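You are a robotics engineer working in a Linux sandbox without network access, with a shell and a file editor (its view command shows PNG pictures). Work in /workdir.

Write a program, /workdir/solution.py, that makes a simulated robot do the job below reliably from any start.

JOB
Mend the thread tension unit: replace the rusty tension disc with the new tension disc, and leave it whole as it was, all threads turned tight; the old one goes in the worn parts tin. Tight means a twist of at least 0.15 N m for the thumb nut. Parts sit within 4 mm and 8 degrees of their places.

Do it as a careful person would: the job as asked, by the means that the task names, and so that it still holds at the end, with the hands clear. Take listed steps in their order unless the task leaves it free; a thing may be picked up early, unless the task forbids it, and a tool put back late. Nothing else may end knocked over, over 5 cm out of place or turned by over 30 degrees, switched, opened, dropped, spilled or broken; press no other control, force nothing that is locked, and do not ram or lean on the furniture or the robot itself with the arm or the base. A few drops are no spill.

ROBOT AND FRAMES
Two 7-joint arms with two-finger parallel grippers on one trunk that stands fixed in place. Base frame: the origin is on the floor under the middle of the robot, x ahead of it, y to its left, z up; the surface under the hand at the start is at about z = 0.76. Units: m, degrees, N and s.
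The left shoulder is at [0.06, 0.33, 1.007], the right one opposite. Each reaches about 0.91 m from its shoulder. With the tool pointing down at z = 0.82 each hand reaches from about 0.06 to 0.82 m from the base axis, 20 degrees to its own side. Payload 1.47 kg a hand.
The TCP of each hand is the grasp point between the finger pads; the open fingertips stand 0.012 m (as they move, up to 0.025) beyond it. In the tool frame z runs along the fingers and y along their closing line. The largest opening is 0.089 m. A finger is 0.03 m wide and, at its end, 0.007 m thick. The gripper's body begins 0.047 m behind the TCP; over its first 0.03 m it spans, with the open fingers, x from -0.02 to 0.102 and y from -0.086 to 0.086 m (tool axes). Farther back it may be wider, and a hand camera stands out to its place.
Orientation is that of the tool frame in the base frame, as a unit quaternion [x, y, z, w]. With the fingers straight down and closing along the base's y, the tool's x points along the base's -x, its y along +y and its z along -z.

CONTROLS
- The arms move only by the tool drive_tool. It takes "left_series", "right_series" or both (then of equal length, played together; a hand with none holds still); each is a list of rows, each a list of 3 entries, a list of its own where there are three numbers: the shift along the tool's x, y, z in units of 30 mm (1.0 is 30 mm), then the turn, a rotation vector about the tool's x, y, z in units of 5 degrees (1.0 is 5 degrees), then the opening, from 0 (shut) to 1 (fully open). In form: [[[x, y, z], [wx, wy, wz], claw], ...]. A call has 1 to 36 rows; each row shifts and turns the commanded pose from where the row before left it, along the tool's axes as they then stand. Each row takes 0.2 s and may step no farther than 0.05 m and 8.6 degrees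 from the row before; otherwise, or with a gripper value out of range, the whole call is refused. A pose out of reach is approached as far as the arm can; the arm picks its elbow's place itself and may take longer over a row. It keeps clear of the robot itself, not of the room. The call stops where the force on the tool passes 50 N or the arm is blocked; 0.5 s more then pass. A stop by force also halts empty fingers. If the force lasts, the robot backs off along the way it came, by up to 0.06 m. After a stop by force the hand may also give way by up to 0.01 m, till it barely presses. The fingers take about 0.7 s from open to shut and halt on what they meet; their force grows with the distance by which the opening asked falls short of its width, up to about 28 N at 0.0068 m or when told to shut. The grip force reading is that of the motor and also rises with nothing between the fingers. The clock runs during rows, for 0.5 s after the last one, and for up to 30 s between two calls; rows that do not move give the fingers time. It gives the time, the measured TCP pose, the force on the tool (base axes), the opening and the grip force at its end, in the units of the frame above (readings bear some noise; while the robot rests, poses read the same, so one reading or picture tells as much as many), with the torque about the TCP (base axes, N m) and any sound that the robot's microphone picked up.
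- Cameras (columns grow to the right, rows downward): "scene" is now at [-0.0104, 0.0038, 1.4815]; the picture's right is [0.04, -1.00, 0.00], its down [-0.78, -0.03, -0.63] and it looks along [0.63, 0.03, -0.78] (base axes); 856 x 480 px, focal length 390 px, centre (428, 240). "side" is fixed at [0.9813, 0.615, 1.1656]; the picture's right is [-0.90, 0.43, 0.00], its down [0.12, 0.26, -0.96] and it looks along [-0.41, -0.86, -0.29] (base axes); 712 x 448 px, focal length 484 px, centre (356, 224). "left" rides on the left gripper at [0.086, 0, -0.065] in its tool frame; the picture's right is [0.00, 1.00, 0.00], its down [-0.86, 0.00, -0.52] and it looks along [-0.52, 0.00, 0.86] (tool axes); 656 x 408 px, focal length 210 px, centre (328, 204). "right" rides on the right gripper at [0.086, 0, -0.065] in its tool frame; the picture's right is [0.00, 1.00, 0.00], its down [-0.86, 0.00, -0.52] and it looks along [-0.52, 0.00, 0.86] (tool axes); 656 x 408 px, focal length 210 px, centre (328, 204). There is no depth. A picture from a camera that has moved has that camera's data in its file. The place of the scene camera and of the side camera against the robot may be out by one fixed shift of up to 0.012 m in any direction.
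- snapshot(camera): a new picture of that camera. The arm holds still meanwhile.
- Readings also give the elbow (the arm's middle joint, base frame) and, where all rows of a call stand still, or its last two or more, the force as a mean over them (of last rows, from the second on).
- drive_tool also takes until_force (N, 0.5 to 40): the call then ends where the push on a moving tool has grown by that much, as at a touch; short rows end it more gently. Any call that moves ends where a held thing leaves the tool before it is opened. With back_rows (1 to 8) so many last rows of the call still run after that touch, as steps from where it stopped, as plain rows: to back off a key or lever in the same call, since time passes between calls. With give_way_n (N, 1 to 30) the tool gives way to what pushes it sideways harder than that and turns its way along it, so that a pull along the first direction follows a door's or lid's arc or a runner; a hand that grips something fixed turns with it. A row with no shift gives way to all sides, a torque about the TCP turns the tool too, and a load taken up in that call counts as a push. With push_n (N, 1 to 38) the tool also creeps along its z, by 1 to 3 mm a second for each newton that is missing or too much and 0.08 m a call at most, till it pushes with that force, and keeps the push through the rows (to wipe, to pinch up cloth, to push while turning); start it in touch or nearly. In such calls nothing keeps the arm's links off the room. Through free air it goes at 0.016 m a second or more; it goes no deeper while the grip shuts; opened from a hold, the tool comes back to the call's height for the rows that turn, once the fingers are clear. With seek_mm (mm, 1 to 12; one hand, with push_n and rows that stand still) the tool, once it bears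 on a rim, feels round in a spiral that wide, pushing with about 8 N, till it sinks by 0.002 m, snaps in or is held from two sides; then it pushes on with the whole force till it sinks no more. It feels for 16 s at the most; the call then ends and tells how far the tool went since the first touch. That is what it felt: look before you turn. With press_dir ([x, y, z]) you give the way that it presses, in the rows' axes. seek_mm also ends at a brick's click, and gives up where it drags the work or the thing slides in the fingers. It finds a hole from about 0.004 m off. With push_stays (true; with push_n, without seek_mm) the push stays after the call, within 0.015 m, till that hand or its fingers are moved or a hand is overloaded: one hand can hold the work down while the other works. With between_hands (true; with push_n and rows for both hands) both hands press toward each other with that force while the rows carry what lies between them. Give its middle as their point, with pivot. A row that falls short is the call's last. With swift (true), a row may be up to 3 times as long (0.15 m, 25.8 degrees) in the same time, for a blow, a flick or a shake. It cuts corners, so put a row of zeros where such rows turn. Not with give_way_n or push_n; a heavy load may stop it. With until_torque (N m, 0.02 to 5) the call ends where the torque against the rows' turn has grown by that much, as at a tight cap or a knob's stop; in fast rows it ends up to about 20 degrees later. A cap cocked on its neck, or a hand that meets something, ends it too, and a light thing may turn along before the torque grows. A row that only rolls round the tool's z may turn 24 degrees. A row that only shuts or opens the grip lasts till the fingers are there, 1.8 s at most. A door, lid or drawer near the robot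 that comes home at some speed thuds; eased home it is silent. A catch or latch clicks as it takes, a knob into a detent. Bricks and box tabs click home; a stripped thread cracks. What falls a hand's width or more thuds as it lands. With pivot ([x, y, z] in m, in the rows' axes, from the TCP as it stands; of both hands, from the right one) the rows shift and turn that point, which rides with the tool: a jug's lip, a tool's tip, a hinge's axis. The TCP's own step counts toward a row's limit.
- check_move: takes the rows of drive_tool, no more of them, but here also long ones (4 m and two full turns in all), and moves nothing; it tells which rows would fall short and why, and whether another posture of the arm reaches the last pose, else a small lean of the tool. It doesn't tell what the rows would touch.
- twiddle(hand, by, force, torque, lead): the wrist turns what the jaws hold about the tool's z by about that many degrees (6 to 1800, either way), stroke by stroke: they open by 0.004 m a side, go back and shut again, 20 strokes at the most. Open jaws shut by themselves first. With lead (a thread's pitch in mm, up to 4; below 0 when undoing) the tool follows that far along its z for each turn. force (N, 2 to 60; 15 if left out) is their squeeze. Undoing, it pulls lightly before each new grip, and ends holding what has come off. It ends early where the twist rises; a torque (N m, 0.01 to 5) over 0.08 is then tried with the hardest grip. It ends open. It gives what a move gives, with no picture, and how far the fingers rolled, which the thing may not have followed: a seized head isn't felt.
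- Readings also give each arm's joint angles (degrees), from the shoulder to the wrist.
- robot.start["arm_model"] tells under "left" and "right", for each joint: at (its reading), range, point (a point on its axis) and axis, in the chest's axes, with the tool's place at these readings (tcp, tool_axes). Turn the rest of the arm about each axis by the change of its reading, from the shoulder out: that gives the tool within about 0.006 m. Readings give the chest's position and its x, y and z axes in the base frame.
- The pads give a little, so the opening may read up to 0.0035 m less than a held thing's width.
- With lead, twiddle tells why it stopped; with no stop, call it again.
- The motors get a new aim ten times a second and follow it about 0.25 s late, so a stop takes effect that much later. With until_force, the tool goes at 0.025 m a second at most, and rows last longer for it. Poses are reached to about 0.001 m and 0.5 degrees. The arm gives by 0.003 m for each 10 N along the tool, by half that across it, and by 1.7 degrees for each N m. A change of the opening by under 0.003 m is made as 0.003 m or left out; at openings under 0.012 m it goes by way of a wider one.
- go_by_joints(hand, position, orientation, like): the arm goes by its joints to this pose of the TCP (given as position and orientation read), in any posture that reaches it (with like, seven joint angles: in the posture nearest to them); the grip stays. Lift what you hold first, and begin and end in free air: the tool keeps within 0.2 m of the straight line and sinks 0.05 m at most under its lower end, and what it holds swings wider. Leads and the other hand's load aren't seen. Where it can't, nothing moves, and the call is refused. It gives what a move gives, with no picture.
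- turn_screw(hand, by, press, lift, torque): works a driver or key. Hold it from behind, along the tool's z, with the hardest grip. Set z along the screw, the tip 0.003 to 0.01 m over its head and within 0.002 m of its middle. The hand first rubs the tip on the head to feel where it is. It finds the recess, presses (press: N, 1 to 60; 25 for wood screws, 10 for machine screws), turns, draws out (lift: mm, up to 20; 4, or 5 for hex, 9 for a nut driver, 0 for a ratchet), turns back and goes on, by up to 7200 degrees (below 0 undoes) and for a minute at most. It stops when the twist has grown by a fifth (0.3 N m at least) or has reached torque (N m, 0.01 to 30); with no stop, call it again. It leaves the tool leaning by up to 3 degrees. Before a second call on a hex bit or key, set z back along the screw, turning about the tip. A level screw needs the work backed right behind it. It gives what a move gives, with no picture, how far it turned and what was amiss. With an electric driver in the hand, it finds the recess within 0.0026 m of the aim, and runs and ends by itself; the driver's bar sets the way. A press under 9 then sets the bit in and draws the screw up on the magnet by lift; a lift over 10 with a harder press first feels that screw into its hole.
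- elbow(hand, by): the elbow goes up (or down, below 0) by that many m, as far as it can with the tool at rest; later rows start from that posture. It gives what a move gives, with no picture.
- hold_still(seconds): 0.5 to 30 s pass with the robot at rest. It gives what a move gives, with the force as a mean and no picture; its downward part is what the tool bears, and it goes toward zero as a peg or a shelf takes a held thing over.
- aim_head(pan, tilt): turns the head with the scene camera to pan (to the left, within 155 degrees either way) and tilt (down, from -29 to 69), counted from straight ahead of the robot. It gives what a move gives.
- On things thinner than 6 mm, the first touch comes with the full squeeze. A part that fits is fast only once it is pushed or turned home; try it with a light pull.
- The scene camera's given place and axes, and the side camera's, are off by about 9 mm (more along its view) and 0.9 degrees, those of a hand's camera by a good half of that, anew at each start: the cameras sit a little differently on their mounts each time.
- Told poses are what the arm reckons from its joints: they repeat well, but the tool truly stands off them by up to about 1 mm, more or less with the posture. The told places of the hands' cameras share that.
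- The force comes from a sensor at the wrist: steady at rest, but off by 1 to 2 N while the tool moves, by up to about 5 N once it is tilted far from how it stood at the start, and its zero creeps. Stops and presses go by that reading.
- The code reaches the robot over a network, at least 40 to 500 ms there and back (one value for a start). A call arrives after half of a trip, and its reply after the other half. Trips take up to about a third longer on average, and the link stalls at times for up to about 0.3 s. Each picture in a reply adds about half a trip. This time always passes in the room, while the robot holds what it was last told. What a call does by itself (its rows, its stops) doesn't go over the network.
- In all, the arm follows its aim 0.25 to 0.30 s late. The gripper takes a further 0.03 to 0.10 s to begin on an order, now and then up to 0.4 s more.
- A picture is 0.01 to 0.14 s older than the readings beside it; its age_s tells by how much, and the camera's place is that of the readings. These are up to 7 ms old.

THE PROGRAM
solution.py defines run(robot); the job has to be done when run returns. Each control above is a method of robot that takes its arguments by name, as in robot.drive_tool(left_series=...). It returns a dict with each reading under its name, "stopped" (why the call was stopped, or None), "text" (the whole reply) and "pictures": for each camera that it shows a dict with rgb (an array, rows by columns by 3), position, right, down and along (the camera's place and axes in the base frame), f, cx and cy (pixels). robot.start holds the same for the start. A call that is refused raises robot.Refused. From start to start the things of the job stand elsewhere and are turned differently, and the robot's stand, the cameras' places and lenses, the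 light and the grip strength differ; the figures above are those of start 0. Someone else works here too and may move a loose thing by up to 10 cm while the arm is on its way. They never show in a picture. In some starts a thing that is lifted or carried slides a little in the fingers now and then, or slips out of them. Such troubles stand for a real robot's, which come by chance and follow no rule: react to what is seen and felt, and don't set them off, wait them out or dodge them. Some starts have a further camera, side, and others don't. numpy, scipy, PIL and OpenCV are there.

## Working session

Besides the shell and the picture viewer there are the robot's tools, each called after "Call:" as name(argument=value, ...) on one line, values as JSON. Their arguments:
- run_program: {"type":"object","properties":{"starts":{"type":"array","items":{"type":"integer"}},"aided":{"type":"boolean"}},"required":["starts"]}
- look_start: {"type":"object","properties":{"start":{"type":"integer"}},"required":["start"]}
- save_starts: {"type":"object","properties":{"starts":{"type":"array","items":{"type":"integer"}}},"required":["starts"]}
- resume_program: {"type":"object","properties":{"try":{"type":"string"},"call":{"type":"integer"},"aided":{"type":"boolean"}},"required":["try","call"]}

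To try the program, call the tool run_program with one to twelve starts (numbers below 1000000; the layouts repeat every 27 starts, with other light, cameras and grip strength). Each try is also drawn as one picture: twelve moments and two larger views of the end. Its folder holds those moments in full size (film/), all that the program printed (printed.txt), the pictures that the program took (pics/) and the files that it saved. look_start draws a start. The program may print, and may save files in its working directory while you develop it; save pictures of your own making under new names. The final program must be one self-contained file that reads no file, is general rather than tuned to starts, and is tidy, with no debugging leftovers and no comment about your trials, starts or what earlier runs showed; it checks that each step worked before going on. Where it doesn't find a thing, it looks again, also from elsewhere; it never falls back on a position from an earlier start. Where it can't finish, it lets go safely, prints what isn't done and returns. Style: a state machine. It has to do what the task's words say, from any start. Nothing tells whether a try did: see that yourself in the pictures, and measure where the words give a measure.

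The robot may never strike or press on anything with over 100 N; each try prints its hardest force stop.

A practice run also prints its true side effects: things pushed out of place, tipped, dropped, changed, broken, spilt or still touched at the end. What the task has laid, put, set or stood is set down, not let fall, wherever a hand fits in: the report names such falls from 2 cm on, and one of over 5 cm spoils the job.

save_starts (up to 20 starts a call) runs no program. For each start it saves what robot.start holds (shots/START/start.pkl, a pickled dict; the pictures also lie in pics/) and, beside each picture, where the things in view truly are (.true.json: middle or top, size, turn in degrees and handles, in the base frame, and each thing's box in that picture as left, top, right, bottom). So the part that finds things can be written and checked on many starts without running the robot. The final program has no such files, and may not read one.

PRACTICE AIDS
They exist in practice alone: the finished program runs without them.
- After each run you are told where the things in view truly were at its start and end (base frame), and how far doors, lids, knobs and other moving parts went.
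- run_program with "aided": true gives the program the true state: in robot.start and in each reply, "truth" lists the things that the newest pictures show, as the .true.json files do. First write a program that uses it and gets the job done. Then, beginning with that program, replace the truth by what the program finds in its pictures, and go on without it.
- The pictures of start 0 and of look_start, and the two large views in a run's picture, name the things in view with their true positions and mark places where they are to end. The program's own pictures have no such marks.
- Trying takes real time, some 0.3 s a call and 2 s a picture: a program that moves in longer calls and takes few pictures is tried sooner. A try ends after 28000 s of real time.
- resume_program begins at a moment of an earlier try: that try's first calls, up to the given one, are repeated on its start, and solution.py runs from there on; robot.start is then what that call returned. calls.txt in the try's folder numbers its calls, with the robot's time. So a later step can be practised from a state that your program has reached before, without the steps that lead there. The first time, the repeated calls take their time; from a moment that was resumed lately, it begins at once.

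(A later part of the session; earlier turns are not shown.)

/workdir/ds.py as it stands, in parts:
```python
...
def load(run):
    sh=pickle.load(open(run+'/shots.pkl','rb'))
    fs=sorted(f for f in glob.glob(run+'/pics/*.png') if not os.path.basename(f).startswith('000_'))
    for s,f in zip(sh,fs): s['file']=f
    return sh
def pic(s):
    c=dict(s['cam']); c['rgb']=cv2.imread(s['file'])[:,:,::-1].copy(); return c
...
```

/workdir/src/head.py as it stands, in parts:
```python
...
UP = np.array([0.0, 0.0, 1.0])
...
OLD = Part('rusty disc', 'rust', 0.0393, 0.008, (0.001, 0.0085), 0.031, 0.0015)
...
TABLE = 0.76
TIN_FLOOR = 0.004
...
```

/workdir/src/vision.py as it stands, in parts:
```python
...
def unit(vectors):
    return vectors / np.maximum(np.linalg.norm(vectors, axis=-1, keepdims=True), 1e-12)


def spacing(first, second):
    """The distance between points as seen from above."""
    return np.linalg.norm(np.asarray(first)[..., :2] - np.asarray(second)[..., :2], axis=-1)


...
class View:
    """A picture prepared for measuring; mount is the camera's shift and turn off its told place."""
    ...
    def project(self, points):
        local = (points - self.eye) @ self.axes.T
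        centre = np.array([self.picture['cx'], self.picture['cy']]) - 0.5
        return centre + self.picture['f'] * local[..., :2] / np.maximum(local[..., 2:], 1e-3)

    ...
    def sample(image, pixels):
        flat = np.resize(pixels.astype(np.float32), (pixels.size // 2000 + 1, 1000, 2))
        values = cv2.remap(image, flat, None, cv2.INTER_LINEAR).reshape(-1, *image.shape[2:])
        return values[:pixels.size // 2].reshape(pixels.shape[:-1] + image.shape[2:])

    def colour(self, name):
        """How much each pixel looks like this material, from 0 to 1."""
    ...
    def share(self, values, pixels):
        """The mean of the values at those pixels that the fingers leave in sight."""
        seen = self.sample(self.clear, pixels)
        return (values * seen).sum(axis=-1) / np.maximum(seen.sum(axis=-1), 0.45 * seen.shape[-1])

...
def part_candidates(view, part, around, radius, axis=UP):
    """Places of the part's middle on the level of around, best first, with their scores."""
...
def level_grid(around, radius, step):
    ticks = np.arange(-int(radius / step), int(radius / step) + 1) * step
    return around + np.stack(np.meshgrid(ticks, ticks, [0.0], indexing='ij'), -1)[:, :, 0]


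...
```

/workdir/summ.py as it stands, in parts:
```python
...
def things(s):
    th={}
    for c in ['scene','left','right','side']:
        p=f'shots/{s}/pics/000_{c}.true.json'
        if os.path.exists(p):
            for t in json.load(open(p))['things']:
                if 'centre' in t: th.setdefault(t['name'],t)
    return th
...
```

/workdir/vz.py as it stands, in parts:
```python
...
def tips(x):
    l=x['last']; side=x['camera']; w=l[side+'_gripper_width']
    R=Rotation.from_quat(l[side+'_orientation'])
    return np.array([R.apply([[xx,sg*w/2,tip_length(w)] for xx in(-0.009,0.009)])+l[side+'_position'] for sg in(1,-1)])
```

```bash
cd /workdir; cat vz.py; cat ds.py; cat t_map.py; cat t_find.py; cat summ.py; ls runs
```

```text
import sys,time; sys.path.insert(0,'/workdir')
from ds import *
exec(open('/workdir/src/head.py').read()+open('/workdir/src/vision.py').read())
K={'nut':NUT,'cup':CUP,'old':OLD,'new':NEW,'spr':SPRING}
def draw(v,outs,c,r=70,sc=3,txt=''):
    uv=v.project(np.array(c)); o=np.round(uv).astype(int)
    im=cv2.resize(cv2.getRectSubPix(v.picture['rgb'],(2*r+1,2*r+1),(float(o[0]),float(o[1]))),None,fx=sc,fy=sc,interpolation=cv2.INTER_CUBIC)
    for P in outs:
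        for p in (v.project(P)-o+r+0.5)*sc-0.5: cv2.circle(im,tuple(np.round(p*8).astype(int)),6,(0,255,0),-1,cv2.LINE_AA,3)
    cv2.putText(im,txt,(3,14),0,0.45,(255,255,0))
    return im
def paint(v):
    o=np.zeros(v.shade.shape+(3,))
    for k,c in dict(blue=(0,80,255),red=(255,0,0),rust=(255,120,0),brass=(255,255,0),steel=(200,200,200),black=(0,130,0)).items(): o+=v.colour(k)[...,None]*c
    return np.clip(o,0,255).astype('u1')

def tip_length(width): return np.sqrt(0.055 ** 2 - ((width - 0.018) / 2) ** 2) - 0.0297
def tips(x):
    l=x['last']; side=x['camera']; w=l[side+'_gripper_width']
    R=Rotation.from_quat(l[side+'_orientation'])
    return np.array([R.apply([[xx,sg*w/2,tip_length(w)] for xx in(-0.009,0.009)])+l[side+'_position'] for sg in(1,-1)])
import pickle,glob,os,numpy as np,cv2
def load(run):
    sh=pickle.load(open(run+'/shots.pkl','rb'))
    fs=sorted(f for f in glob.glob(run+'/pics/*.png') if not os.path.basename(f).startswith('000_'))
    for s,f in zip(sh,fs): s['file']=f
    return sh
def pic(s):
    c=dict(s['cam']); c['rgb']=cv2.imread(s['file'])[:,:,::-1].copy(); return c
def montage(ims,cols,out,scale=1):
    h=max(i.shape[0] for i in ims); w=max(i.shape[1] for i in ims)
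    rows=(len(ims)+cols-1)//cols; M=np.zeros((rows*h,cols*w,3),'u1')
    for k,i in enumerate(ims):
        if i.ndim==2: i=np.dstack([i]*3)
        M[k//cols*h:k//cols*h+i.shape[0],k%cols*w:k%cols*w+i.shape[1]]=i
    if scale!=1: M=cv2.resize(M,None,fx=scale,fy=scale,interpolation=cv2.INTER_CUBIC if scale>1 else cv2.INTER_AREA)
    cv2.imwrite(out,M[:,:,::-1])
exec(open('/workdir/vz.py').read())
ims=[]; M=pickle.load(open('/workdir/mounts.pkl','rb'))
for s in (0,1,2,3,4,5,6,7,8,9,11,14):
    sh=load(f'/workdir/runs/013_start{s}'); v=View(pic(sh[0]))
    b,sb=find_box(v,BLOCK,np.array([0.6,0,TABLE]),0.4); m=TableMap(v,b[:3])
    im=v.sample(v.picture['rgb'],v.project(m.grid)).copy(); im[m.room==0]//=2; im[m.room>0.06,0]//=2; im[(m.margin==0),1]//=3
    ims.append(im[::-1,::-1][50:260])
    V=[View(pic(x)) for x in sh[2:6]]; F=[find_box(u,BLOCK,b[:3],0.08) for u in V]
    p,mt=calibrate(V,[f[0] for f in F],TABLE)
    print(s,np.round([f[1] for f in F],2),((p[:2]-sh[1]['truth']['blk']['centre'][:2]-M[s][1][:2])*1000).round(1),((mt-M[s][0])[:3]*1000).round(1),np.degrees(mt-M[s][0])[3:].round(2),np.round([box_score(u,BLOCK,p) for u in V],2),np.round([part_score(u,NUT,p[:3]+0.0705*UP) for u in V],2))
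montage(ims,4,'/workdir/pics/a.png')
exec(open('/workdir/vz.py').read())
from collections import defaultdict
M=pickle.load(open('/workdir/mounts.pkl','rb'))
R=defaultdict(list); bad=[]; t0=time.time(); n=0
for s in (0,1,2,3,4,6,8,9,14):
    sh=load(f'/workdir/runs/013_start{s}'); m,off=M[s]
    for i,x in enumerate(sh):
        if i==0 or i%2: continue
        l=x['last']; side=x['camera']; tcp=np.array(l[side+'_position'])
        if l[side+'_gripper_force']>8 or tcp[2]<0.86: continue
        v=View(pic(x),m,tips(x))
        for k,P in K.items():
            p=np.array(x['truth'][k]['centre'])+off
            c=np.array([tcp[0],tcp[1],TABLE+P.height/2]); n+=1
            F=part_candidates(v,P,c,0.14); uv=v.project(p)
            vis=p[2]<0.775 and np.hypot(*(p-c)[:2])<0.13 and 20<uv[1]<225 and 20<uv[0]<636
            known=[(np.array(x['truth'][j]['centre'])+off,K[j].diameter/2) for j in K if j!=k]+[(np.array(x['truth']['blk']['centre'])+off+[0,0,dz],0.012) for dz in(0,0.015,0.03)]
            F=[(sc,q) for sc,q in F if np.hypot(*(q-p)[:2])<0.006 or all(np.linalg.norm(np.cross(unit(q-v.eye),cc-v.eye))>r+P.diameter/4 for cc,r in known)]
            tr=[sc for sc,q in F if np.hypot(*(q-p)[:2])<0.006]; fa=[(sc,q) for sc,q in F if np.hypot(*(q-p)[:2])>(0.015 if p[2]<0.775 else 0.06)]
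            if vis: R[k+' true'].append(max(tr+[0]))
            if vis and max(tr+[0])<0.65: bad.append(draw(v,[part_outline(P,p,UP,v.eye)[0]],p,30,2,'T %d.%d %s %.2f'%(s,i,k,max(tr+[0]))))
            if fa:
                R[k+' false'].append(fa[0][0])
                if fa[0][0]>0.45: bad.append(draw(v,[part_outline(P,fa[0][1],UP,v.eye)[0]],fa[0][1],30,2,'F %d.%d %s %.2f'%(s,i,k,fa[0][0])))
for k in sorted(R): print(k,len(R[k]),np.percentile(R[k],[0,5,50,95,100]).round(2))
print((time.time()-t0)/n,len(bad)); montage(bad[::max(1,len(bad)//50)][:50],10,'/workdir/pics/a.png')
import json,pickle,glob,os
import numpy as np
def things(s):
    th={}
    for c in ['scene','left','right','side']:
        p=f'shots/{s}/pics/000_{c}.true.json'
        if os.path.exists(p):
            for t in json.load(open(p))['things']:
                if 'centre' in t: th.setdefault(t['name'],t)
    return th
if __name__=='__main__':
  names=set()
  for s in range(40):
    st=pickle.load(open(f'shots/{s}/start.pkl','rb'))
    th=things(s); names|=set(th)
    g=lambda n:(tuple(th[n]['centre'][:2]),th[n].get('yaw')) if n in th else None
    print(s,len(st['pictures']),'blk',g('tension block'),'new',g('new tension disc'),'tin',g('worn parts tin'),'tray',g('scrap tray'), th['tension block']['size'], th['tension block']['foot_top_z'],th.get('thumb nut',{}).get('foot_top_z'))
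  print(names)
003_start0
004_start0
005_start0
005_start1
005_start7
006_start0
007_start0
008_start0
009_start0
010_start0
011_start0
012_start0
013_start0
013_start1
013_start11
013_start14
013_start2
013_start3
013_start4
013_start5
013_start6
013_start7
013_start8
013_start9
014_start9
015_start14
```

```bash
cd /workdir; ls runs/013* | head -30; f=$(ls -d runs/013*/*/ | head -1); echo $f; ls $f; cut -c1-260 $f/log.txt | head -120
```

```text
runs/013_start0:
calls.txt
film
film.png
log.txt
pics
printed.txt
shots.pkl
solution.py

runs/013_start1:
calls.txt
film
film.png
log.txt
pics
printed.txt
shots.pkl
solution.py

runs/013_start11:
calls.txt
film
film.png
log.txt
pics
printed.txt
shots.pkl
solution.py

runs/013_start0/film/
00_0s.png
01_12s.png
02_35s.png
03_60s.png
04_89s.png
05_107s.png
06_135s.png
07_162s.png
08_204s.png
09_240s.png
10_302s.png
11_343s.pngcut: runs/013_start0/film//log.txt: No such file or directory
```

```bash
cd /workdir; cut -c1-230 runs/013_start0/log.txt | grep -v snap | awk 'NR<=12 || (NR>=17 && NR<=26) || (NR>=44 && NR<=75)'; echo ...; cut -c1-250 runs/013_start0/log.txt | grep -v snap | tail -62 | awk 'NR<=22 || NR>40'
```

```text
#1 3s drive<move<go l [360.2, 460.3, 1080.0] ln0.1,0.0 yw45 j-147 F[0.1, -0.3, 0.0] Tz0.00 w88.7/0  
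#2 5s drive<move<go r [359.6, -459.6, 1079.8] ln-0.2,0.1 yw-45 j-117 F[-0.2, 0.1, -0.2] Tz0.02 w88.7/0  
#3 6s go r [359.6, -459.8, 1079.7] ln-0.2,0.2 yw-45 j-117 F[-0.1, 0.0, -0.2] Tz0.02 w88.7/0  
arm right
#5 9s drive<move<go r [532.4, -130.8, 980.0] ln-0.3,0.0 yw-6 j-128 F[0.0, -0.1, -0.1] Tz0.01 w50.0/0  
#7 10s drive<move<over<go r [588.1, -108.1, 889.5] ln-0.3,-0.1 yw-6 j-125 F[-0.1, 0.1, 0.1] Tz0.02 w50.0/0  
#9 12s drive<go r [588.2, -108.3, 889.3] ln-0.3,0.1 yw-111 j-27 F[-0.1, 0.1, -0.4] Tz-0.01 w50.0/0  
#11 14s drive<go r [588.4, -108.6, 889.5] ln-0.2,0.1 yw162 j59 F[0.0, 0.0, 0.1] Tz0.01 w50.0/0  
#13 16s drive<go r [587.8, -108.8, 889.2] ln-0.1,0.1 yw76 j145 F[-0.2, -0.1, 0.0] Tz0.00 w50.0/0  
#15 17s drive<move<go r [569.9, -115.7, 919.5] ln0.0,0.0 yw76 j143 F[0.0, 0.0, 0.2] Tz0.00 w50.0/0  
#17 19s drive<move<over<go r [588.9, -107.3, 875.0] ln0.0,0.0 yw76 j146 F[0.2, 0.1, 0.2] Tz0.02 w0.0/23  
#18 19s drive<set_opening<go r [588.2, -107.6, 874.8] ln0.0,0.0 yw76 j146 F[-0.1, -0.1, -0.1] Tz0.01 w0.0/23  
#24 27s drive<wind<go r [588.3, -108.4, 850.8] ln0.0,0.0 yw63 j159 F[-0.2, 0.2, -0.1] Tz0.00 w36.7/0  
#25 28s drive<set_opening<go r [587.4, -108.1, 850.7] ln-0.1,0.1 yw63 j159 F[-2.8, 0.3, 0.7] Tz0.01 w24.8/27  
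#26 30s drive<torque_steps<go r [587.4, -108.1, 850.8] ln0.0,0.0 yw66 j156 F[-3.6, -0.2, 0.2] Tz-0.05 w24.8/28  
   nut yaw -102.0 blk -106.0 [-0.01, -0.08, -0.05]
#27 31s drive<torque_steps<go r [587.4, -108.1, 850.7] ln0.2,-0.1 yw71 j152 F[-3.6, 0.1, 0.3] Tz-0.03 w24.8/28  
   nut yaw -98.0 blk -106.0 [0.01, -0.08, -0.03]
#28 32s drive<torque_steps<go r [587.4, -108.1, 850.8] ln0.3,-0.0 yw74 j149 F[-3.5, -0.3, 0.6] Tz-0.03 w24.8/28  
   nut yaw -94.0 blk -106.0 [0.0, -0.07, -0.03]
#29 33s drive<torque_steps<go r [587.8, -108.1, 850.9] ln0.0,0.0 yw78 j144 F[-3.3, 0.0, 0.1] Tz-0.03 w24.8/28  spr[588, -108, 813] y-106 t0 nut[588, -108, 831] y-90 t0
   nut yaw -90.0 blk -106.0 [0.04, -0.12, -0.03]
#45 78s drive<wind<go r [588.3, -107.1, 855.4] ln0.0,0.0 yw80 j143 F[-0.1, 0.1, -0.1] Tz-0.01 w36.7/0  
#46 79s drive<set_opening<go r [588.1, -107.4, 855.4] ln-0.1,-0.1 yw80 j143 F[-2.3, 0.3, 0.3] Tz-0.02 w25.3/28  cup[589, -108, 803] y-106 t0 spr[589, -108, 812] y-106 t0 old[589, -108, 795] y-106 t0
#47 83s drive<go r [588.4, -108.3, 856.3] ln-0.1,-0.0 yw40 j-160 F[-2.6, -1.5, 1.2] Tz-0.01 w25.3/28  nut[588, -108, 836] y19 t0
#48 84s drive<lift<go r [588.4, -108.3, 856.4] ln-0.1,0.1 yw40 j-160 F[0.2, 1.1, -4.6] Tz0.04 w25.3/28  
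#49 85s drive<lift<go r [588.4, -108.3, 856.4] ln-0.2,-0.2 yw40 j-160 F[-2.2, -2.7, 0.0] Tz0.01 w25.3/28  
#50 89s drive<wind<go r [588.2, -107.7, 856.7] ln0.0,0.2 yw80 j143 F[-0.2, 0.2, -0.1] Tz0.01 w37.2/0  
#51 90s drive<set_opening<go r [588.0, -107.9, 856.5] ln0.0,0.2 yw80 j143 F[-0.6, 0.2, 0.0] Tz-0.01 w25.5/28  
#52 94s drive<go r [588.5, -108.5, 857.1] ln-0.1,0.2 yw40 j-160 F[-0.2, -0.2, 2.6] Tz0.01 w25.5/28  nut[589, -108, 836] y-21 t0
#53 94s drive<lift<go r [588.2, -108.3, 858.4] ln-0.1,0.1 yw40 j-160 F[-0.5, -1.5, -0.4] Tz0.00 w25.5/28  nut[588, -108, 838] y-21 t0
#54 95s drive<lift<go r [588.1, -108.2, 872.3] ln0.1,0.0 yw40 j-160 F[0.0, 0.1, 0.0] Tz0.01 w25.5/28  nut[588, -108, 852] y-21 t0
plan [ 0.562 -0.227] (np.float64(0.8057625448619722), np.float64(0.0), 0)
#56 98s drive<move<over<park<go r [562.6, -227.7, 872.2] ln0.3,-0.1 yw0 j-127 F[0.0, 0.0, 0.1] Tz0.01 w25.5/28  nut[563, -227, 851] y-61 t0
#58 99s drive<lift<park<go r [562.7, -227.3, 807.5] ln0.3,-0.1 yw0 j-126 F[0.0, 0.2, 0.0] Tz0.02 w25.5/28  nut[563, -227, 787] y-61 t0
#59 101s drive<lift<feel_down<park<go r [562.9, -227.1, 788.2] ln0.3,0.0 yw0 j-125 F[0.2, 0.1, 0.3] Tz-0.01 w25.5/27 STOP 7 (right hand): force nut[563, -226, 768] y-61 t0
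#60 102s drive<set_opening<park<go r [562.8, -227.1, 788.2] ln0.3,0.0 yw0 j-125 F[0.1, 0.1, 0.1] Tz0.00 w38.5/0  nut[563, -226, 767] y-61 t0
#62 104s drive<lift<park<go r [563.2, -227.3, 872.3] ln0.3,0.0 yw0 j-128 F[0.1, 0.2, -0.1] Tz0.01 w38.5/0  
#64 106s drive<move<over<take<go r [588.6, -108.2, 872.0] ln-0.4,-0.2 yw-6 j-116 F[0.5, 0.1, -0.1] Tz0.01 w25.5/0  
#66 107s drive<move<take<go r [588.4, -107.6, 864.9] ln-0.2,-0.1 yw-5 j-116 F[0.1, 0.1, 0.0] Tz0.02 w25.5/0  
#67 110s drive<lift<feel_down<take<go r [588.3, -107.8, 835.8] ln-0.2,-0.1 yw-5 j-115 F[0.1, 0.1, 0.1] Tz-0.01 w25.5/0  
#69 112s drive<set_opening<take<go r [588.1, -107.5, 835.8] ln-0.2,-0.1 yw-5 j-115 F[0.1, 0.1, 0.2] Tz-0.01 w14.0/18  spr[589, -107, 812] y-110 t0
#70 113s drive<lift<take<go r [588.6, -108.0, 872.0] ln-0.2,-0.1 yw-5 j-116 F[0.3, -0.1, 0.2] Tz-0.01 w14.0/18  spr[589, -108, 849] y-110 t0
plan [ 0.64  -0.227] (np.float64(0.08971301553028589), np.float64(-10.0), 0)
#72 116s drive<move<over<park<go r [640.4, -226.7, 871.8] ln-0.2,0.0 yw-10 j-126 F[0.0, 0.0, 0.1] Tz0.01 w13.5/15  spr[641, -226, 849] y-119 t0
#74 117s drive<lift<park<go r [639.8, -226.8, 812.9] ln-0.1,0.0 yw-10 j-124 F[0.1, 0.1, 0.3] Tz0.01 w13.5/16  spr[641, -226, 790] y-119 t0
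#75 119s drive<lift<feel_down<park<go r [639.9, -226.9, 793.7] ln-0.2,0.0 yw-10 j-124 F[0.1, 0.2, 0.6] Tz0.02 w13.5/15 STOP 7 (right hand): force spr[641, -226, 771] y-119 t0
#76 120s drive<set_opening<park<go r [639.9, -226.9, 793.6] ln-0.2,0.0 yw-10 j-124 F[0.2, 0.1, 0.2] Tz0.01 w26.5/0  spr[641, -226, 770] y-119 t0
#78 122s drive<lift<park<go r [639.9, -227.1, 872.0] ln-0.1,0.1 yw-10 j-126 F[0.2, -0.2, -0.1] Tz0.02 w26.5/0  
#80 124s drive<move<over<take<go r [588.0, -108.4, 872.3] ln0.1,-0.2 yw-6 j-116 F[0.2, -0.2, 0.0] Tz0.00 w44.5/0  
#82 125s drive<move<take<go r [588.0, -107.5, 865.1] ln0.0,0.0 yw-6 j-115 F[0.1, 0.1, 0.3] Tz0.01 w44.5/0  
#83 128s drive<lift<feel_down<take<go r [588.4, -107.8, 825.9] ln-0.0,-0.1 yw-6 j-114 F[0.0, 0.1, 0.2] Tz0.01 w44.0/0  
#85 130s drive<set_opening<take<go r [588.5, -108.2, 826.1] ln-0.0,-0.1 yw-6 j-114 F[0.0, 0.1, 0.0] Tz0.01 w31.5/28  cup[589, -107, 803] y-105 t0 old[589, -107, 795] y-105 t0
#86 131s drive<lift<take<go r [588.1, -107.8, 835.9] ln-0.0,-0.1 yw-6 j-115 F[0.1, -0.3, -1.0] Tz0.01 w31.5/28  cup[588, -107, 813] y-106 t0 old[588, -107, 805] y-106 t0
...
#172 235s drive<set_opening<fit<go r [588.9, -109.4, 835.2] ln0.3,0.1 yw-6 j-115 F[-0.1, 0.5, 0.2] Tz0.02 w26.0/0  
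#173 236s drive<lift<fit<go r [588.7, -109.2, 871.8] ln0.3,0.1 yw-6 j-116 F[-0.1, 0.3, 0.0] Tz0.02 w26.0/0  
plan [ 0.562 -0.227] (np.float64(0.0848002684693585), np.float64(-10.0), 0)
#175 238s drive<move<over<pick<go r [562.0, -227.4, 872.2] ln-0.1,0.1 yw-10 j-119 F[-0.3, 0.1, 0.1] Tz0.02 w42.0/0  
#177 240s drive<move<pick<go r [562.7, -225.5, 822.6] ln-0.2,0.1 yw-10 j-118 F[-0.4, 0.5, 0.3] Tz0.01 w42.0/0  
#179 242s drive<lift<feel_down<pick<go r [563.1, -225.7, 787.3] ln-0.2,0.0 yw-10 j-116 F[-0.1, 0.4, 0.2] Tz0.02 w42.0/0  
#181 244s drive<set_opening<pick<go r [563.1, -225.6, 787.4] ln-0.2,0.1 yw-10 j-116 F[-0.2, 0.4, 0.3] Tz0.02 w25.3/28  nut[563, -225, 768] y-61 t0
#182 245s drive<lift<pick<go r [563.2, -226.3, 872.5] ln-0.2,0.1 yw-10 j-119 F[-0.3, 0.3, 0.0] Tz0.01 w25.3/28  nut[563, -226, 853] y-61 t0
#184 247s drive<lift<over<fit<go r [563.3, -226.1, 874.3] ln-0.1,0.1 yw-10 j-119 F[-0.1, 0.3, -0.2] Tz0.00 w25.3/28  nut[564, -226, 854] y-61 t0
#185 248s drive<move<over<fit<go r [589.1, -108.9, 874.7] ln-0.0,-0.3 yw32 j-153 F[0.1, 0.0, -0.1] Tz0.01 w25.3/28  nut[589, -108, 855] y-19 t1
#187 249s drive<move<fit<go r [587.2, -108.1, 868.1] ln-0.1,-0.1 yw32 j-153 F[-0.2, 0.2, 0.2] Tz0.01 w25.3/28  nut[587, -108, 848] y-19 t0
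#188 251s drive<lift<feel_down<fit<go r [587.6, -109.0, 856.3] ln-0.1,-0.1 yw32 j-152 F[0.2, 0.3, 0.6] Tz0.01 w25.3/28 STOP 5 (right hand): force spr[589, -109, 812] y-114 t0 nut[588, -108, 836] y-19 t0
#190 255s drive<go r [587.8, -108.0, 855.5] ln-0.2,-0.2 yw92 j131 F[-2.0, -1.7, 4.1] Tz0.04 w25.3/28  
#192 256s drive<lift<go r [587.7, -108.0, 855.5] ln-0.1,-0.1 yw92 j132 F[-0.6, -0.3, 2.3] Tz0.01 w25.3/28  
#193 257s drive<lift<go r [587.7, -108.0, 855.5] ln-0.2,-0.1 yw92 j132 F[1.2, 1.2, -3.9] Tz0.00 w25.3/28  
#194 258s drive<lift<go r [587.7, -108.0, 855.5] ln-0.1,-0.2 yw92 j132 F[-1.7, -0.8, 1.5] Tz0.00 w25.3/28  
#195 262s drive<wind<go r [587.6, -107.9, 853.5] ln0.1,0.2 yw24 j-144 F[-0.3, 0.3, 0.1] Tz0.01 w36.7/0  
#196 263s drive<set_opening<go r [587.9, -108.7, 853.5] ln0.0,0.0 yw24 j-143 F[1.1, -1.9, 0.7] Tz0.03 w24.8/28  
#197 267s drive<go r [587.7, -107.8, 852.8] ln-0.2,0.0 yw64 j158 F[0.9, 0.5, 0.2] Tz0.03 w24.8/28  nut[588, -108, 835] y82 t0
#198 271s drive<wind<go r [587.7, -107.5, 852.8] ln0.1,0.2 yw22 j-141 F[-0.3, 0.2, 0.1] Tz0.02 w36.7/0  
#199 272s drive<set_opening<go r [587.7, -109.0, 852.5] ln0.2,0.2 yw21 j-141 F[0.2, -0.8, 0.2] Tz0.02 w25.5/28  
#200 276s drive<go r [587.8, -108.0, 851.6] ln-0.2,0.1 yw61 j160 F[0.7, 0.8, 0.4] Tz-0.02 w25.5/28  nut[588, -108, 834] y122 t0
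#218 331s drive<torque_steps<go r [587.7, -108.6, 847.8] ln0.2,-0.2 yw-144 j19 F[0.5, 0.0, 0.1] Tz0.10 w25.3/28  
   nut yaw -34.0 blk -106.0 [0.1, -0.01, 0.1]
#219 332s drive<torque_steps<go r [587.7, -108.6, 847.8] ln-0.1,-0.1 yw-148 j22 F[-0.2, -0.7, 0.6] Tz0.10 w25.3/28  
   nut yaw -38.0 blk -106.0 [0.2, 0.03, 0.1]
#220 333s drive<torque_steps<go r [587.7, -108.6, 847.8] ln-0.1,-0.0 yw-152 j26 F[0.4, 0.2, 0.2] Tz0.23 w25.3/28  
   nut yaw -42.0 blk -106.0 [0.02, 0.09, 0.23]
#221 334s drive<torque_steps<go r [587.7, -108.6, 847.8] ln0.0,0.0 yw-156 j30 F[-0.8, -1.5, 0.8] Tz0.17 w25.3/28  
   nut yaw -46.0 blk -106.0 [0.2, 0.07, 0.17]
#222 335s drive<torque_steps<go r [587.7, -108.6, 847.8] ln-0.1,-0.0 yw-160 j34 F[-0.9, -0.7, 1.0] Tz0.23 w25.3/28  
   nut yaw -50.0 blk -106.0 [0.13, -0.06, 0.23]
#223 336s drive<torque_steps<go r [587.7, -108.6, 847.8] ln-0.1,-0.0 yw-164 j38 F[-0.9, -0.7, 1.2] Tz0.25 w25.3/28  
   nut yaw -54.0 blk -106.0 [-0.03, 0.09, 0.25]
#224 337s drive<torque_steps<go r [587.7, -108.6, 847.8] ln-0.1,-0.0 yw-168 j41 F[-0.7, -1.1, 1.1] Tz0.24 w25.3/28  
   nut yaw -56.0 blk -106.0 [0.05, 0.03, 0.24]
#225 338s drive<torque_steps<go r [587.8, -108.6, 847.7] ln-0.1,-0.0 yw-172 j45 F[0.2, -0.3, 0.2] Tz0.28 w25.3/28  
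   nut yaw -57.0 blk -106.0 [-0.06, 0.02, 0.28]
#226 340s drive<torque_steps<go r [587.9, -108.6, 847.7] ln-0.1,-0.0 yw-176 j49 F[0.3, -0.1, 0.1] Tz0.22 w25.5/28  
   nut yaw -57.0 blk -106.0 [0.08, -0.05, 0.22]
#227 341s drive<torque_steps<go r [587.8, -108.6, 847.7] ln-0.1,-0.0 yw-180 j52 F[-0.4, -0.4, 0.4] Tz0.21 w25.5/28  
   nut yaw -57.0 blk -106.0 [0.09, -0.03, 0.21]
#228 342s drive<set_opening<go r [587.7, -108.7, 847.6] ln-0.1,0.0 yw180 j53 F[-0.1, 0.1, 0.0] Tz0.00 w40.0/0  
#229 343s drive<lift<go r [587.7, -108.4, 900.3] ln-0.1,0.1 yw180 j51 F[-0.1, 0.1, -0.3] Tz0.00 w40.5/0  
```

```bash
cd /workdir; grep -h -i "left the tool" -B3 -A8 runs/013_start*/log.txt | cut -c1-260; cat runs/013_start0/printed.txt | head; cut -c1-420 runs/015_start14/log.txt | tail -12
```

```text
#88 137s rest<take<go r [658.7, -156.7, 836.5] ln0.1,0.1 yw-15 j-117 F[0.0, -0.1, -0.4] Tz0.01 w31.2/28  old[659, -157, 795] y-94 t0
clings [ 0.01 -0.01 -0.63]
#89 snap 21 right snap<take<go 
#90 138s drive<lift<take<go r [658.3, -156.3, 872.1] ln0.1,0.1 yw-15 j-118 F[0.1, -0.1, -0.3] Tz0.01 w0.0/22 STOP 4 (right hand): the held thing left the tool cup[659, -157, 803] y-89 t0
#91 snap 22 right snap<take<go 
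LOST cup
#92 snap 23 right snap 
#93 142s rest r [658.4, -156.3, 872.2] ln0.1,0.1 yw-15 j-118 F[0.1, -0.1, -0.3] Tz0.01 w0.0/22  
#94 143s drive<lift r [658.4, -156.0, 900.6] ln0.1,0.2 yw-15 j-119 F[-0.1, -0.1, -0.2] Tz0.01 w0.0/22  
#95 snap 24 right snap 
#96 144s drive<move r [577.6, -156.3, 960.1] ln0.2,0.1 yw-15 j-112 F[-0.2, 0.1, -0.2] Tz0.01 w0.0/22  
#97 snap 25 right snap 
--
plan [ 0.595 -0.158] (np.float64(5.127091402321924), np.float64(-270.0), 0)
#56 99s drive<move<over<park<go r [595.3, -157.2, 871.9] ln0.0,0.3 yw90 j70 F[-0.1, -0.5, -0.4] Tz0.01 w24.9/28  nut[595, -158, 851] y74 t0
#57 snap 9 right snap<park<go 
#58 101s drive<lift<park<go r [595.1, -158.2, 814.5] ln-0.1,0.2 yw90 j68 F[-0.1, -0.2, 0.3] Tz0.00 w0.0/23 STOP 4 (right hand): the held thing left the tool nut[595, -159, 767] y75 t0
LOST nut
#59 snap 10 right snap 
#60 104s rest r [595.0, -157.9, 814.8] ln0.0,0.2 yw90 j68 F[0.0, -0.1, 0.2] Tz0.00 w0.0/23  
#61 106s drive<lift r [595.1, -157.6, 899.2] ln0.0,0.2 yw90 j71 F[-0.2, 0.1, 0.1] Tz0.00 w0.0/23  
#62 snap 11 right snap 
#63 107s drive<move r [514.5, -157.6, 958.5] ln0.2,0.3 yw90 j70 F[0.2, -0.1, 0.0] Tz0.00 w0.0/22  
#64 snap 12 right snap cut: runs/015_start14/log.txt: No such file or directory
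```

```bash
cd /workdir; cat t_scene.py; cat t_err.py; cat t_tin.py | head -30; python3 -c "
from summ import *
D=[]
for s in range(40):
    th=things(s); g=lambda n:np.array(th[n]['centre'][:2])
    b=g('tension block'); D.append([np.linalg.norm(g('new tension disc')-b),np.linalg.norm(g('worn parts tin')-b),np.linalg.norm(g('worn parts tin')-g('new tension disc'))])
D=np.array(D); print(D.min(0),D.max(0))
"
```

```text
exec(open('/workdir/vz.py').read())
from summ import things
L=[(s,pic(load(f'/workdir/runs/013_start{s}')[0])) for s in (0,1,2,3,4,5,6,7,8,9,11,14)]+[(s,pickle.load(open(f'/workdir/shots/{s}/start.pkl','rb'))['pictures']['scene']) for s in range(10,40)]
for s,c in L:
    t0=time.time(); v=View(c); T=things(s); a=np.array([0.6,0,TABLE])
    b,sb=find_box(v,BLOCK,a,0.5); t,st=find_box(v,TIN,a,0.5)
    eb=b[:2]-T['tension block']['centre'][:2] if b is not None else np.zeros(2); et=t[:2]-T['worn parts tin']['centre'][:2] if t is not None else np.zeros(2)
    F=part_candidates(v,NEW,a+0.004*UP,0.4); pd=np.array(T['new tension disc']['centre'][:2])+eb
    print(s,(eb*1000).round(),'%.2f'%sb,((et-eb)*1000).round(),'%.2f'%st,' '.join('%.2f%s'%(sc,'*' if np.hypot(*(q[:2]-pd))<0.015 else '') for sc,q in F),'%.1f'%(time.time()-t0))
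exec(open('/workdir/vz.py').read())
M=pickle.load(open('/workdir/mounts.pkl','rb'))
from collections import defaultdict
R=defaultdict(list); ims={}
for s in (0,1,2,3,4,6,8,9,14):
    sh=load(f'/workdir/runs/013_start{s}'); m,off=M[s]
    for i,x in enumerate(sh):
        if i<2: continue
        l=x['last']; side=x['camera']; tcp=np.array(l[side+'_position']); Rt=Rotation.from_quat(l[side+'_orientation']); v=None
        if Rt.apply([0,0,1])[2]>-0.99: continue
        for k,P in K.items():
            p=np.array(x['truth'][k]['centre'])+off
            if np.hypot(*(p-tcp)[:2])>0.01: continue
            held=l[side+'_gripper_force']>8 and abs(tcp[2]-0.022-p[2])<0.005
            if held and tcp[2]>0.86: tag=k+' held'; 
            elif l[side+'_gripper_force']<8 and p[2]<0.775: tag=k+' table %.2f'%(0.87 if tcp[2]>0.85 else 0.82 if tcp[2]>0.81 else 0.79); p[2]=TABLE+P.height/2+(0.004 if k=='old' else 0)
            else: continue
            v=v or View(pic(x),m,tips(x))
            q=fit_outlines(lambda q:[(v,*part_outline(P,q,UP,v.eye))],p,[.003,.003,1e-5],(3,2,1.5))
            R[tag].append([*Rt.inv().apply(q-p)[:2]*1000,part_score(v,P,q)])
            if s==1 and tag[-2:] in('ld','82'): ims[tag]=draw(v,[part_outline(P,q,UP,v.eye)[0]],q,42,3,tag)
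        if 'take' in x['tag'] or 'fit' in x['tag']:
            if tcp[2]<0.86: continue
            v=v or View(pic(x),m,tips(x)); T=x['truth']['blk']; p=np.r_[np.array(T['centre'])[:2]+off[:2],TABLE,np.radians(T['yaw'])]
            q=fit_outlines(lambda q:[(v,*box_outline(BLOCK,q,v.eye))],p,[.003,.003,1e-5,.05],(3,2,1.5))
            R['blk held' if l[side+'_gripper_force']>8 else 'blk'].append([*Rt.inv().apply((q-p)[:3])[:2]*1000,v.support(*box_outline(BLOCK,q,v.eye),q[:3]+0.01*UP)[0]])
for k in sorted(R): A=np.array(R[k]); print('%-16s'%k,len(A),A.mean(0).round(2),A.std(0).round(2),'min score %.2f'%A[:,2].min())
montage([ims[k] for k in sorted(ims)],5,'/workdir/pics/a.png')
exec(open('/workdir/vz.py').read())
M=pickle.load(open('/workdir/mounts.pkl','rb')); out=[]; ims=[]
for s in (0,1,2,3,4,6,8,9,14):
    sh=load(f'/workdir/runs/013_start{s}'); m,off=M[s]; V=[]
    for i,x in enumerate(sh[1:]):
        l=x['last']; tcp=np.array(l[x['camera']+'_position']); T=x['truth']['tin']
        if np.hypot(*(T['centre']-tcp)[:2])<0.02: V.append(View(pic(x),m,tips(x))); p0=np.r_[np.array(T['centre'][:2])+off[:2],TABLE,np.radians(T['yaw'])]
    q=fit_outlines(lambda q:[(v,*box_outline(Box('','red',q[4],q[5],q[6:8]),q[:4],v.eye)) for v in V],np.r_[p0,.095,.075,.002,.022],[.0005,.0005,1e-5,.05,.003,.003,.005,.002])
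    out.append(q[4:]*1000); r=[]
    for v in V:
        t,sc=find_box(v,TIN,p0[:3]+[0.03,0.02,0],0.15); r.append(((t-p0)[:2]*1000).round(1).tolist()+[round(sc,2)])
    print(s,out[-1].round(1),r)
    if s in(2,3,9): ims+=[draw(v,[box_outline(TIN,q[:4],v.eye)[0]],p0[:3],75,1.5) for v in V[:2]]
print(np.mean(out,0)); montage(ims,6,'/workdir/pics/a.png')Traceback (most recent call last):
  File "<string>", line 6, in <module>
    b=g('tension block'); D.append([np.linalg.norm(g('new tension disc')-b),np.linalg.norm(g('worn parts tin')-b),np.linalg.norm(g('worn parts tin')-g('new tension disc'))])
                                                                                           ~^^^^^^^^^^^^^^^^^^
  File "<string>", line 5, in <lambda>
    th=things(s); g=lambda n:np.array(th[n]['centre'][:2])
                                      ~~^^^
KeyError: 'worn parts tin'
```

```bash
cd /workdir; python3 -c "
from summ import *
D=[]
for s in range(40):
    th=things(s); g=lambda n:np.array(th[n]['centre'][:2]) if n in th else np.full(2,np.nan)
    b=g('tension block'); D.append([np.linalg.norm(g('new tension disc')-b),np.linalg.norm(g('worn parts tin')-b),np.linalg.norm(g('worn parts tin')-g('new tension disc'))])
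D=np.array(D); print(np.nanmin(D,0),np.nanmax(D,0))
"; python3 t_tin.py; cat > t_chk.py <<'E'
exec(open('/workdir/vz.py').read())
M=pickle.load(open('/workdir/mounts.pkl','rb'))
for s in (0,1,2,3,4,6,8,9,14):
    sh=load(f'/workdir/runs/013_start{s}'); m,off=M[s]; out=[]; pl=[]; tn=[]
    for i,x in enumerate(sh):
        if i<2: continue
        l=x['last']; side=x['camera']; tcp=np.array(l[side+'_position']); T=x['truth']; b=np.array(T['blk']['centre'])+off; b[2]=TABLE
        if 'take' in x['tag'] and 0.83<tcp[2]<0.84 and T['cup']['centre'][2]>0.808 and l[side+'_gripper_width']>0.029 and l[side+'_gripper_width']<0.034:
            v=View(pic(x),m,tips(x)); to=unit((v.eye-b)*[1,1,0])
            P=b+np.array([Rotation.from_euler('z',a,degrees=True).apply(to) for a in np.linspace(-35,35,9)])*OLD.diameter/2+(OLD.seat+0.003)*UP
            out.append((int(T['old']['centre'][2]>0.797),round(float(v.sample(v.colour('rust'),v.project(P)).mean()),2)))
        if 'park' in x['tag'] and tcp[2]>0.86 and l[side+'_gripper_force']>8:
            v=View(pic(x),m,tips(x)); g=level_grid(np.r_[tcp[:2],TABLE],0.03,0.002).reshape(-1,3); px=v.project(g)
            pl.append(round(float(v.share(v.sample(v.colour('table'),px),px)),2))
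        if tcp[2]>0.86 and T['old']['centre'][2]<0.775 and np.hypot(*(tcp-T['old']['centre'])[:2])<0.03:
            v=View(pic(x),m,tips(x)); p=np.array(T['old']['centre'])+off
            F=part_candidates(v,OLD,np.r_[tcp[:2],TABLE+TIN_FLOOR+0.004],0.05); tn.append([(round(float(sc),2),round(float(spacing(q,p))*1000)) for sc,q in F[:2]])
    print(s,out,pl,tn)
E
python3 t_chk.py
```

```text
[0.10120277 0.12980755 0.0984124 ] [0.27638379 0.34035276 0.37752483]
0 [94.7 75.6 -7.4 20.2] [[1.7, -0.0, np.float64(0.74)], [1.5, -0.1, np.float64(0.78)]]
1 [93.1 72.1 10.1 22.3] [[1.6, -0.1, np.float64(0.68)], [1.6, -0.4, np.float64(0.79)]]
2 [94.  72.8  5.9 22. ] [[0.4, 0.4, np.float64(0.76)], [0.8, 0.3, np.float64(0.84)]]
3 [93.7 73.7  1.1 21.8] [[-2.3, 1.0, np.float64(0.73)], [-0.6, -1.2, np.float64(0.97)]]
4 [93.7 72.2  3.8 21.3] [[-0.1, 0.0, np.float64(0.64)], [-0.3, -0.3, np.float64(0.78)]]
6 [93.4 70.7  5.3 22.3] [[0.5, -0.1, np.float64(0.77)], [0.4, -0.3, np.float64(0.81)]]
8 [94.4 71.6  3.8 21.2] [[-0.1, -0.5, np.float64(0.71)], [-0.5, -0.8, np.float64(0.81)]]
9 [93.8 73.  12.  21.4] [[1.0, -0.6, np.float64(0.73)], [0.7, -0.1, np.float64(0.81)]]
14 [94.7 75.4  0.2 20.9] [[2.4, 1.1, np.float64(0.71)], [1.7, 1.1, np.float64(0.79)]]
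[93.92835205 73.02229941  3.85924786 21.48818858]
0 [(1, 0.0), (1, 0.0), (0, 0.42)] [1.0, 1.0, 1.0] [[(0.78, 2), (0.18, 20)]]
1 [(1, 0.0), (1, 0.0), (1, 0.0), (0, 0.63)] [1.0, 1.0, 1.0] [[(0.86, 1), (0.2, 21)]]
2 [(1, 0.0), (1, 0.0), (1, 0.0), (1, 0.0), (0, 0.7)] [1.0, 1.0, 1.0] [[(0.8, 1), (0.2, 19)]]
3 [(1, 0.0), (1, 0.0), (0, 0.53)] [1.0, 1.0, 1.0] [[(0.87, 1), (0.2, 19)]]
4 [(1, 0.0), (1, 0.0), (1, 0.0), (0, 0.76)] [1.0, 1.0, 1.0] [[(0.78, 2), (0.22, 19)]]
6 [(1, 0.0), (0, 0.81)] [1.0, 1.0, 1.0] [[(0.84, 1), (0.16, 19)]]
8 [(1, 0.0), (0, 0.8)] [1.0, 1.0, 0.99] [[(0.76, 1), (0.19, 20)]]
9 [(1, 0.0), (1, 0.0), (1, 0.0), (0, 0.76)] [1.0, 1.0, 1.0] [[(0.85, 2), (0.21, 21)]]
14 [(1, 0.0), (1, 0.0), (0, 0.79)] [1.0, 1.0, 1.0] [[(0.8, 0), (0.2, 20)]]
```

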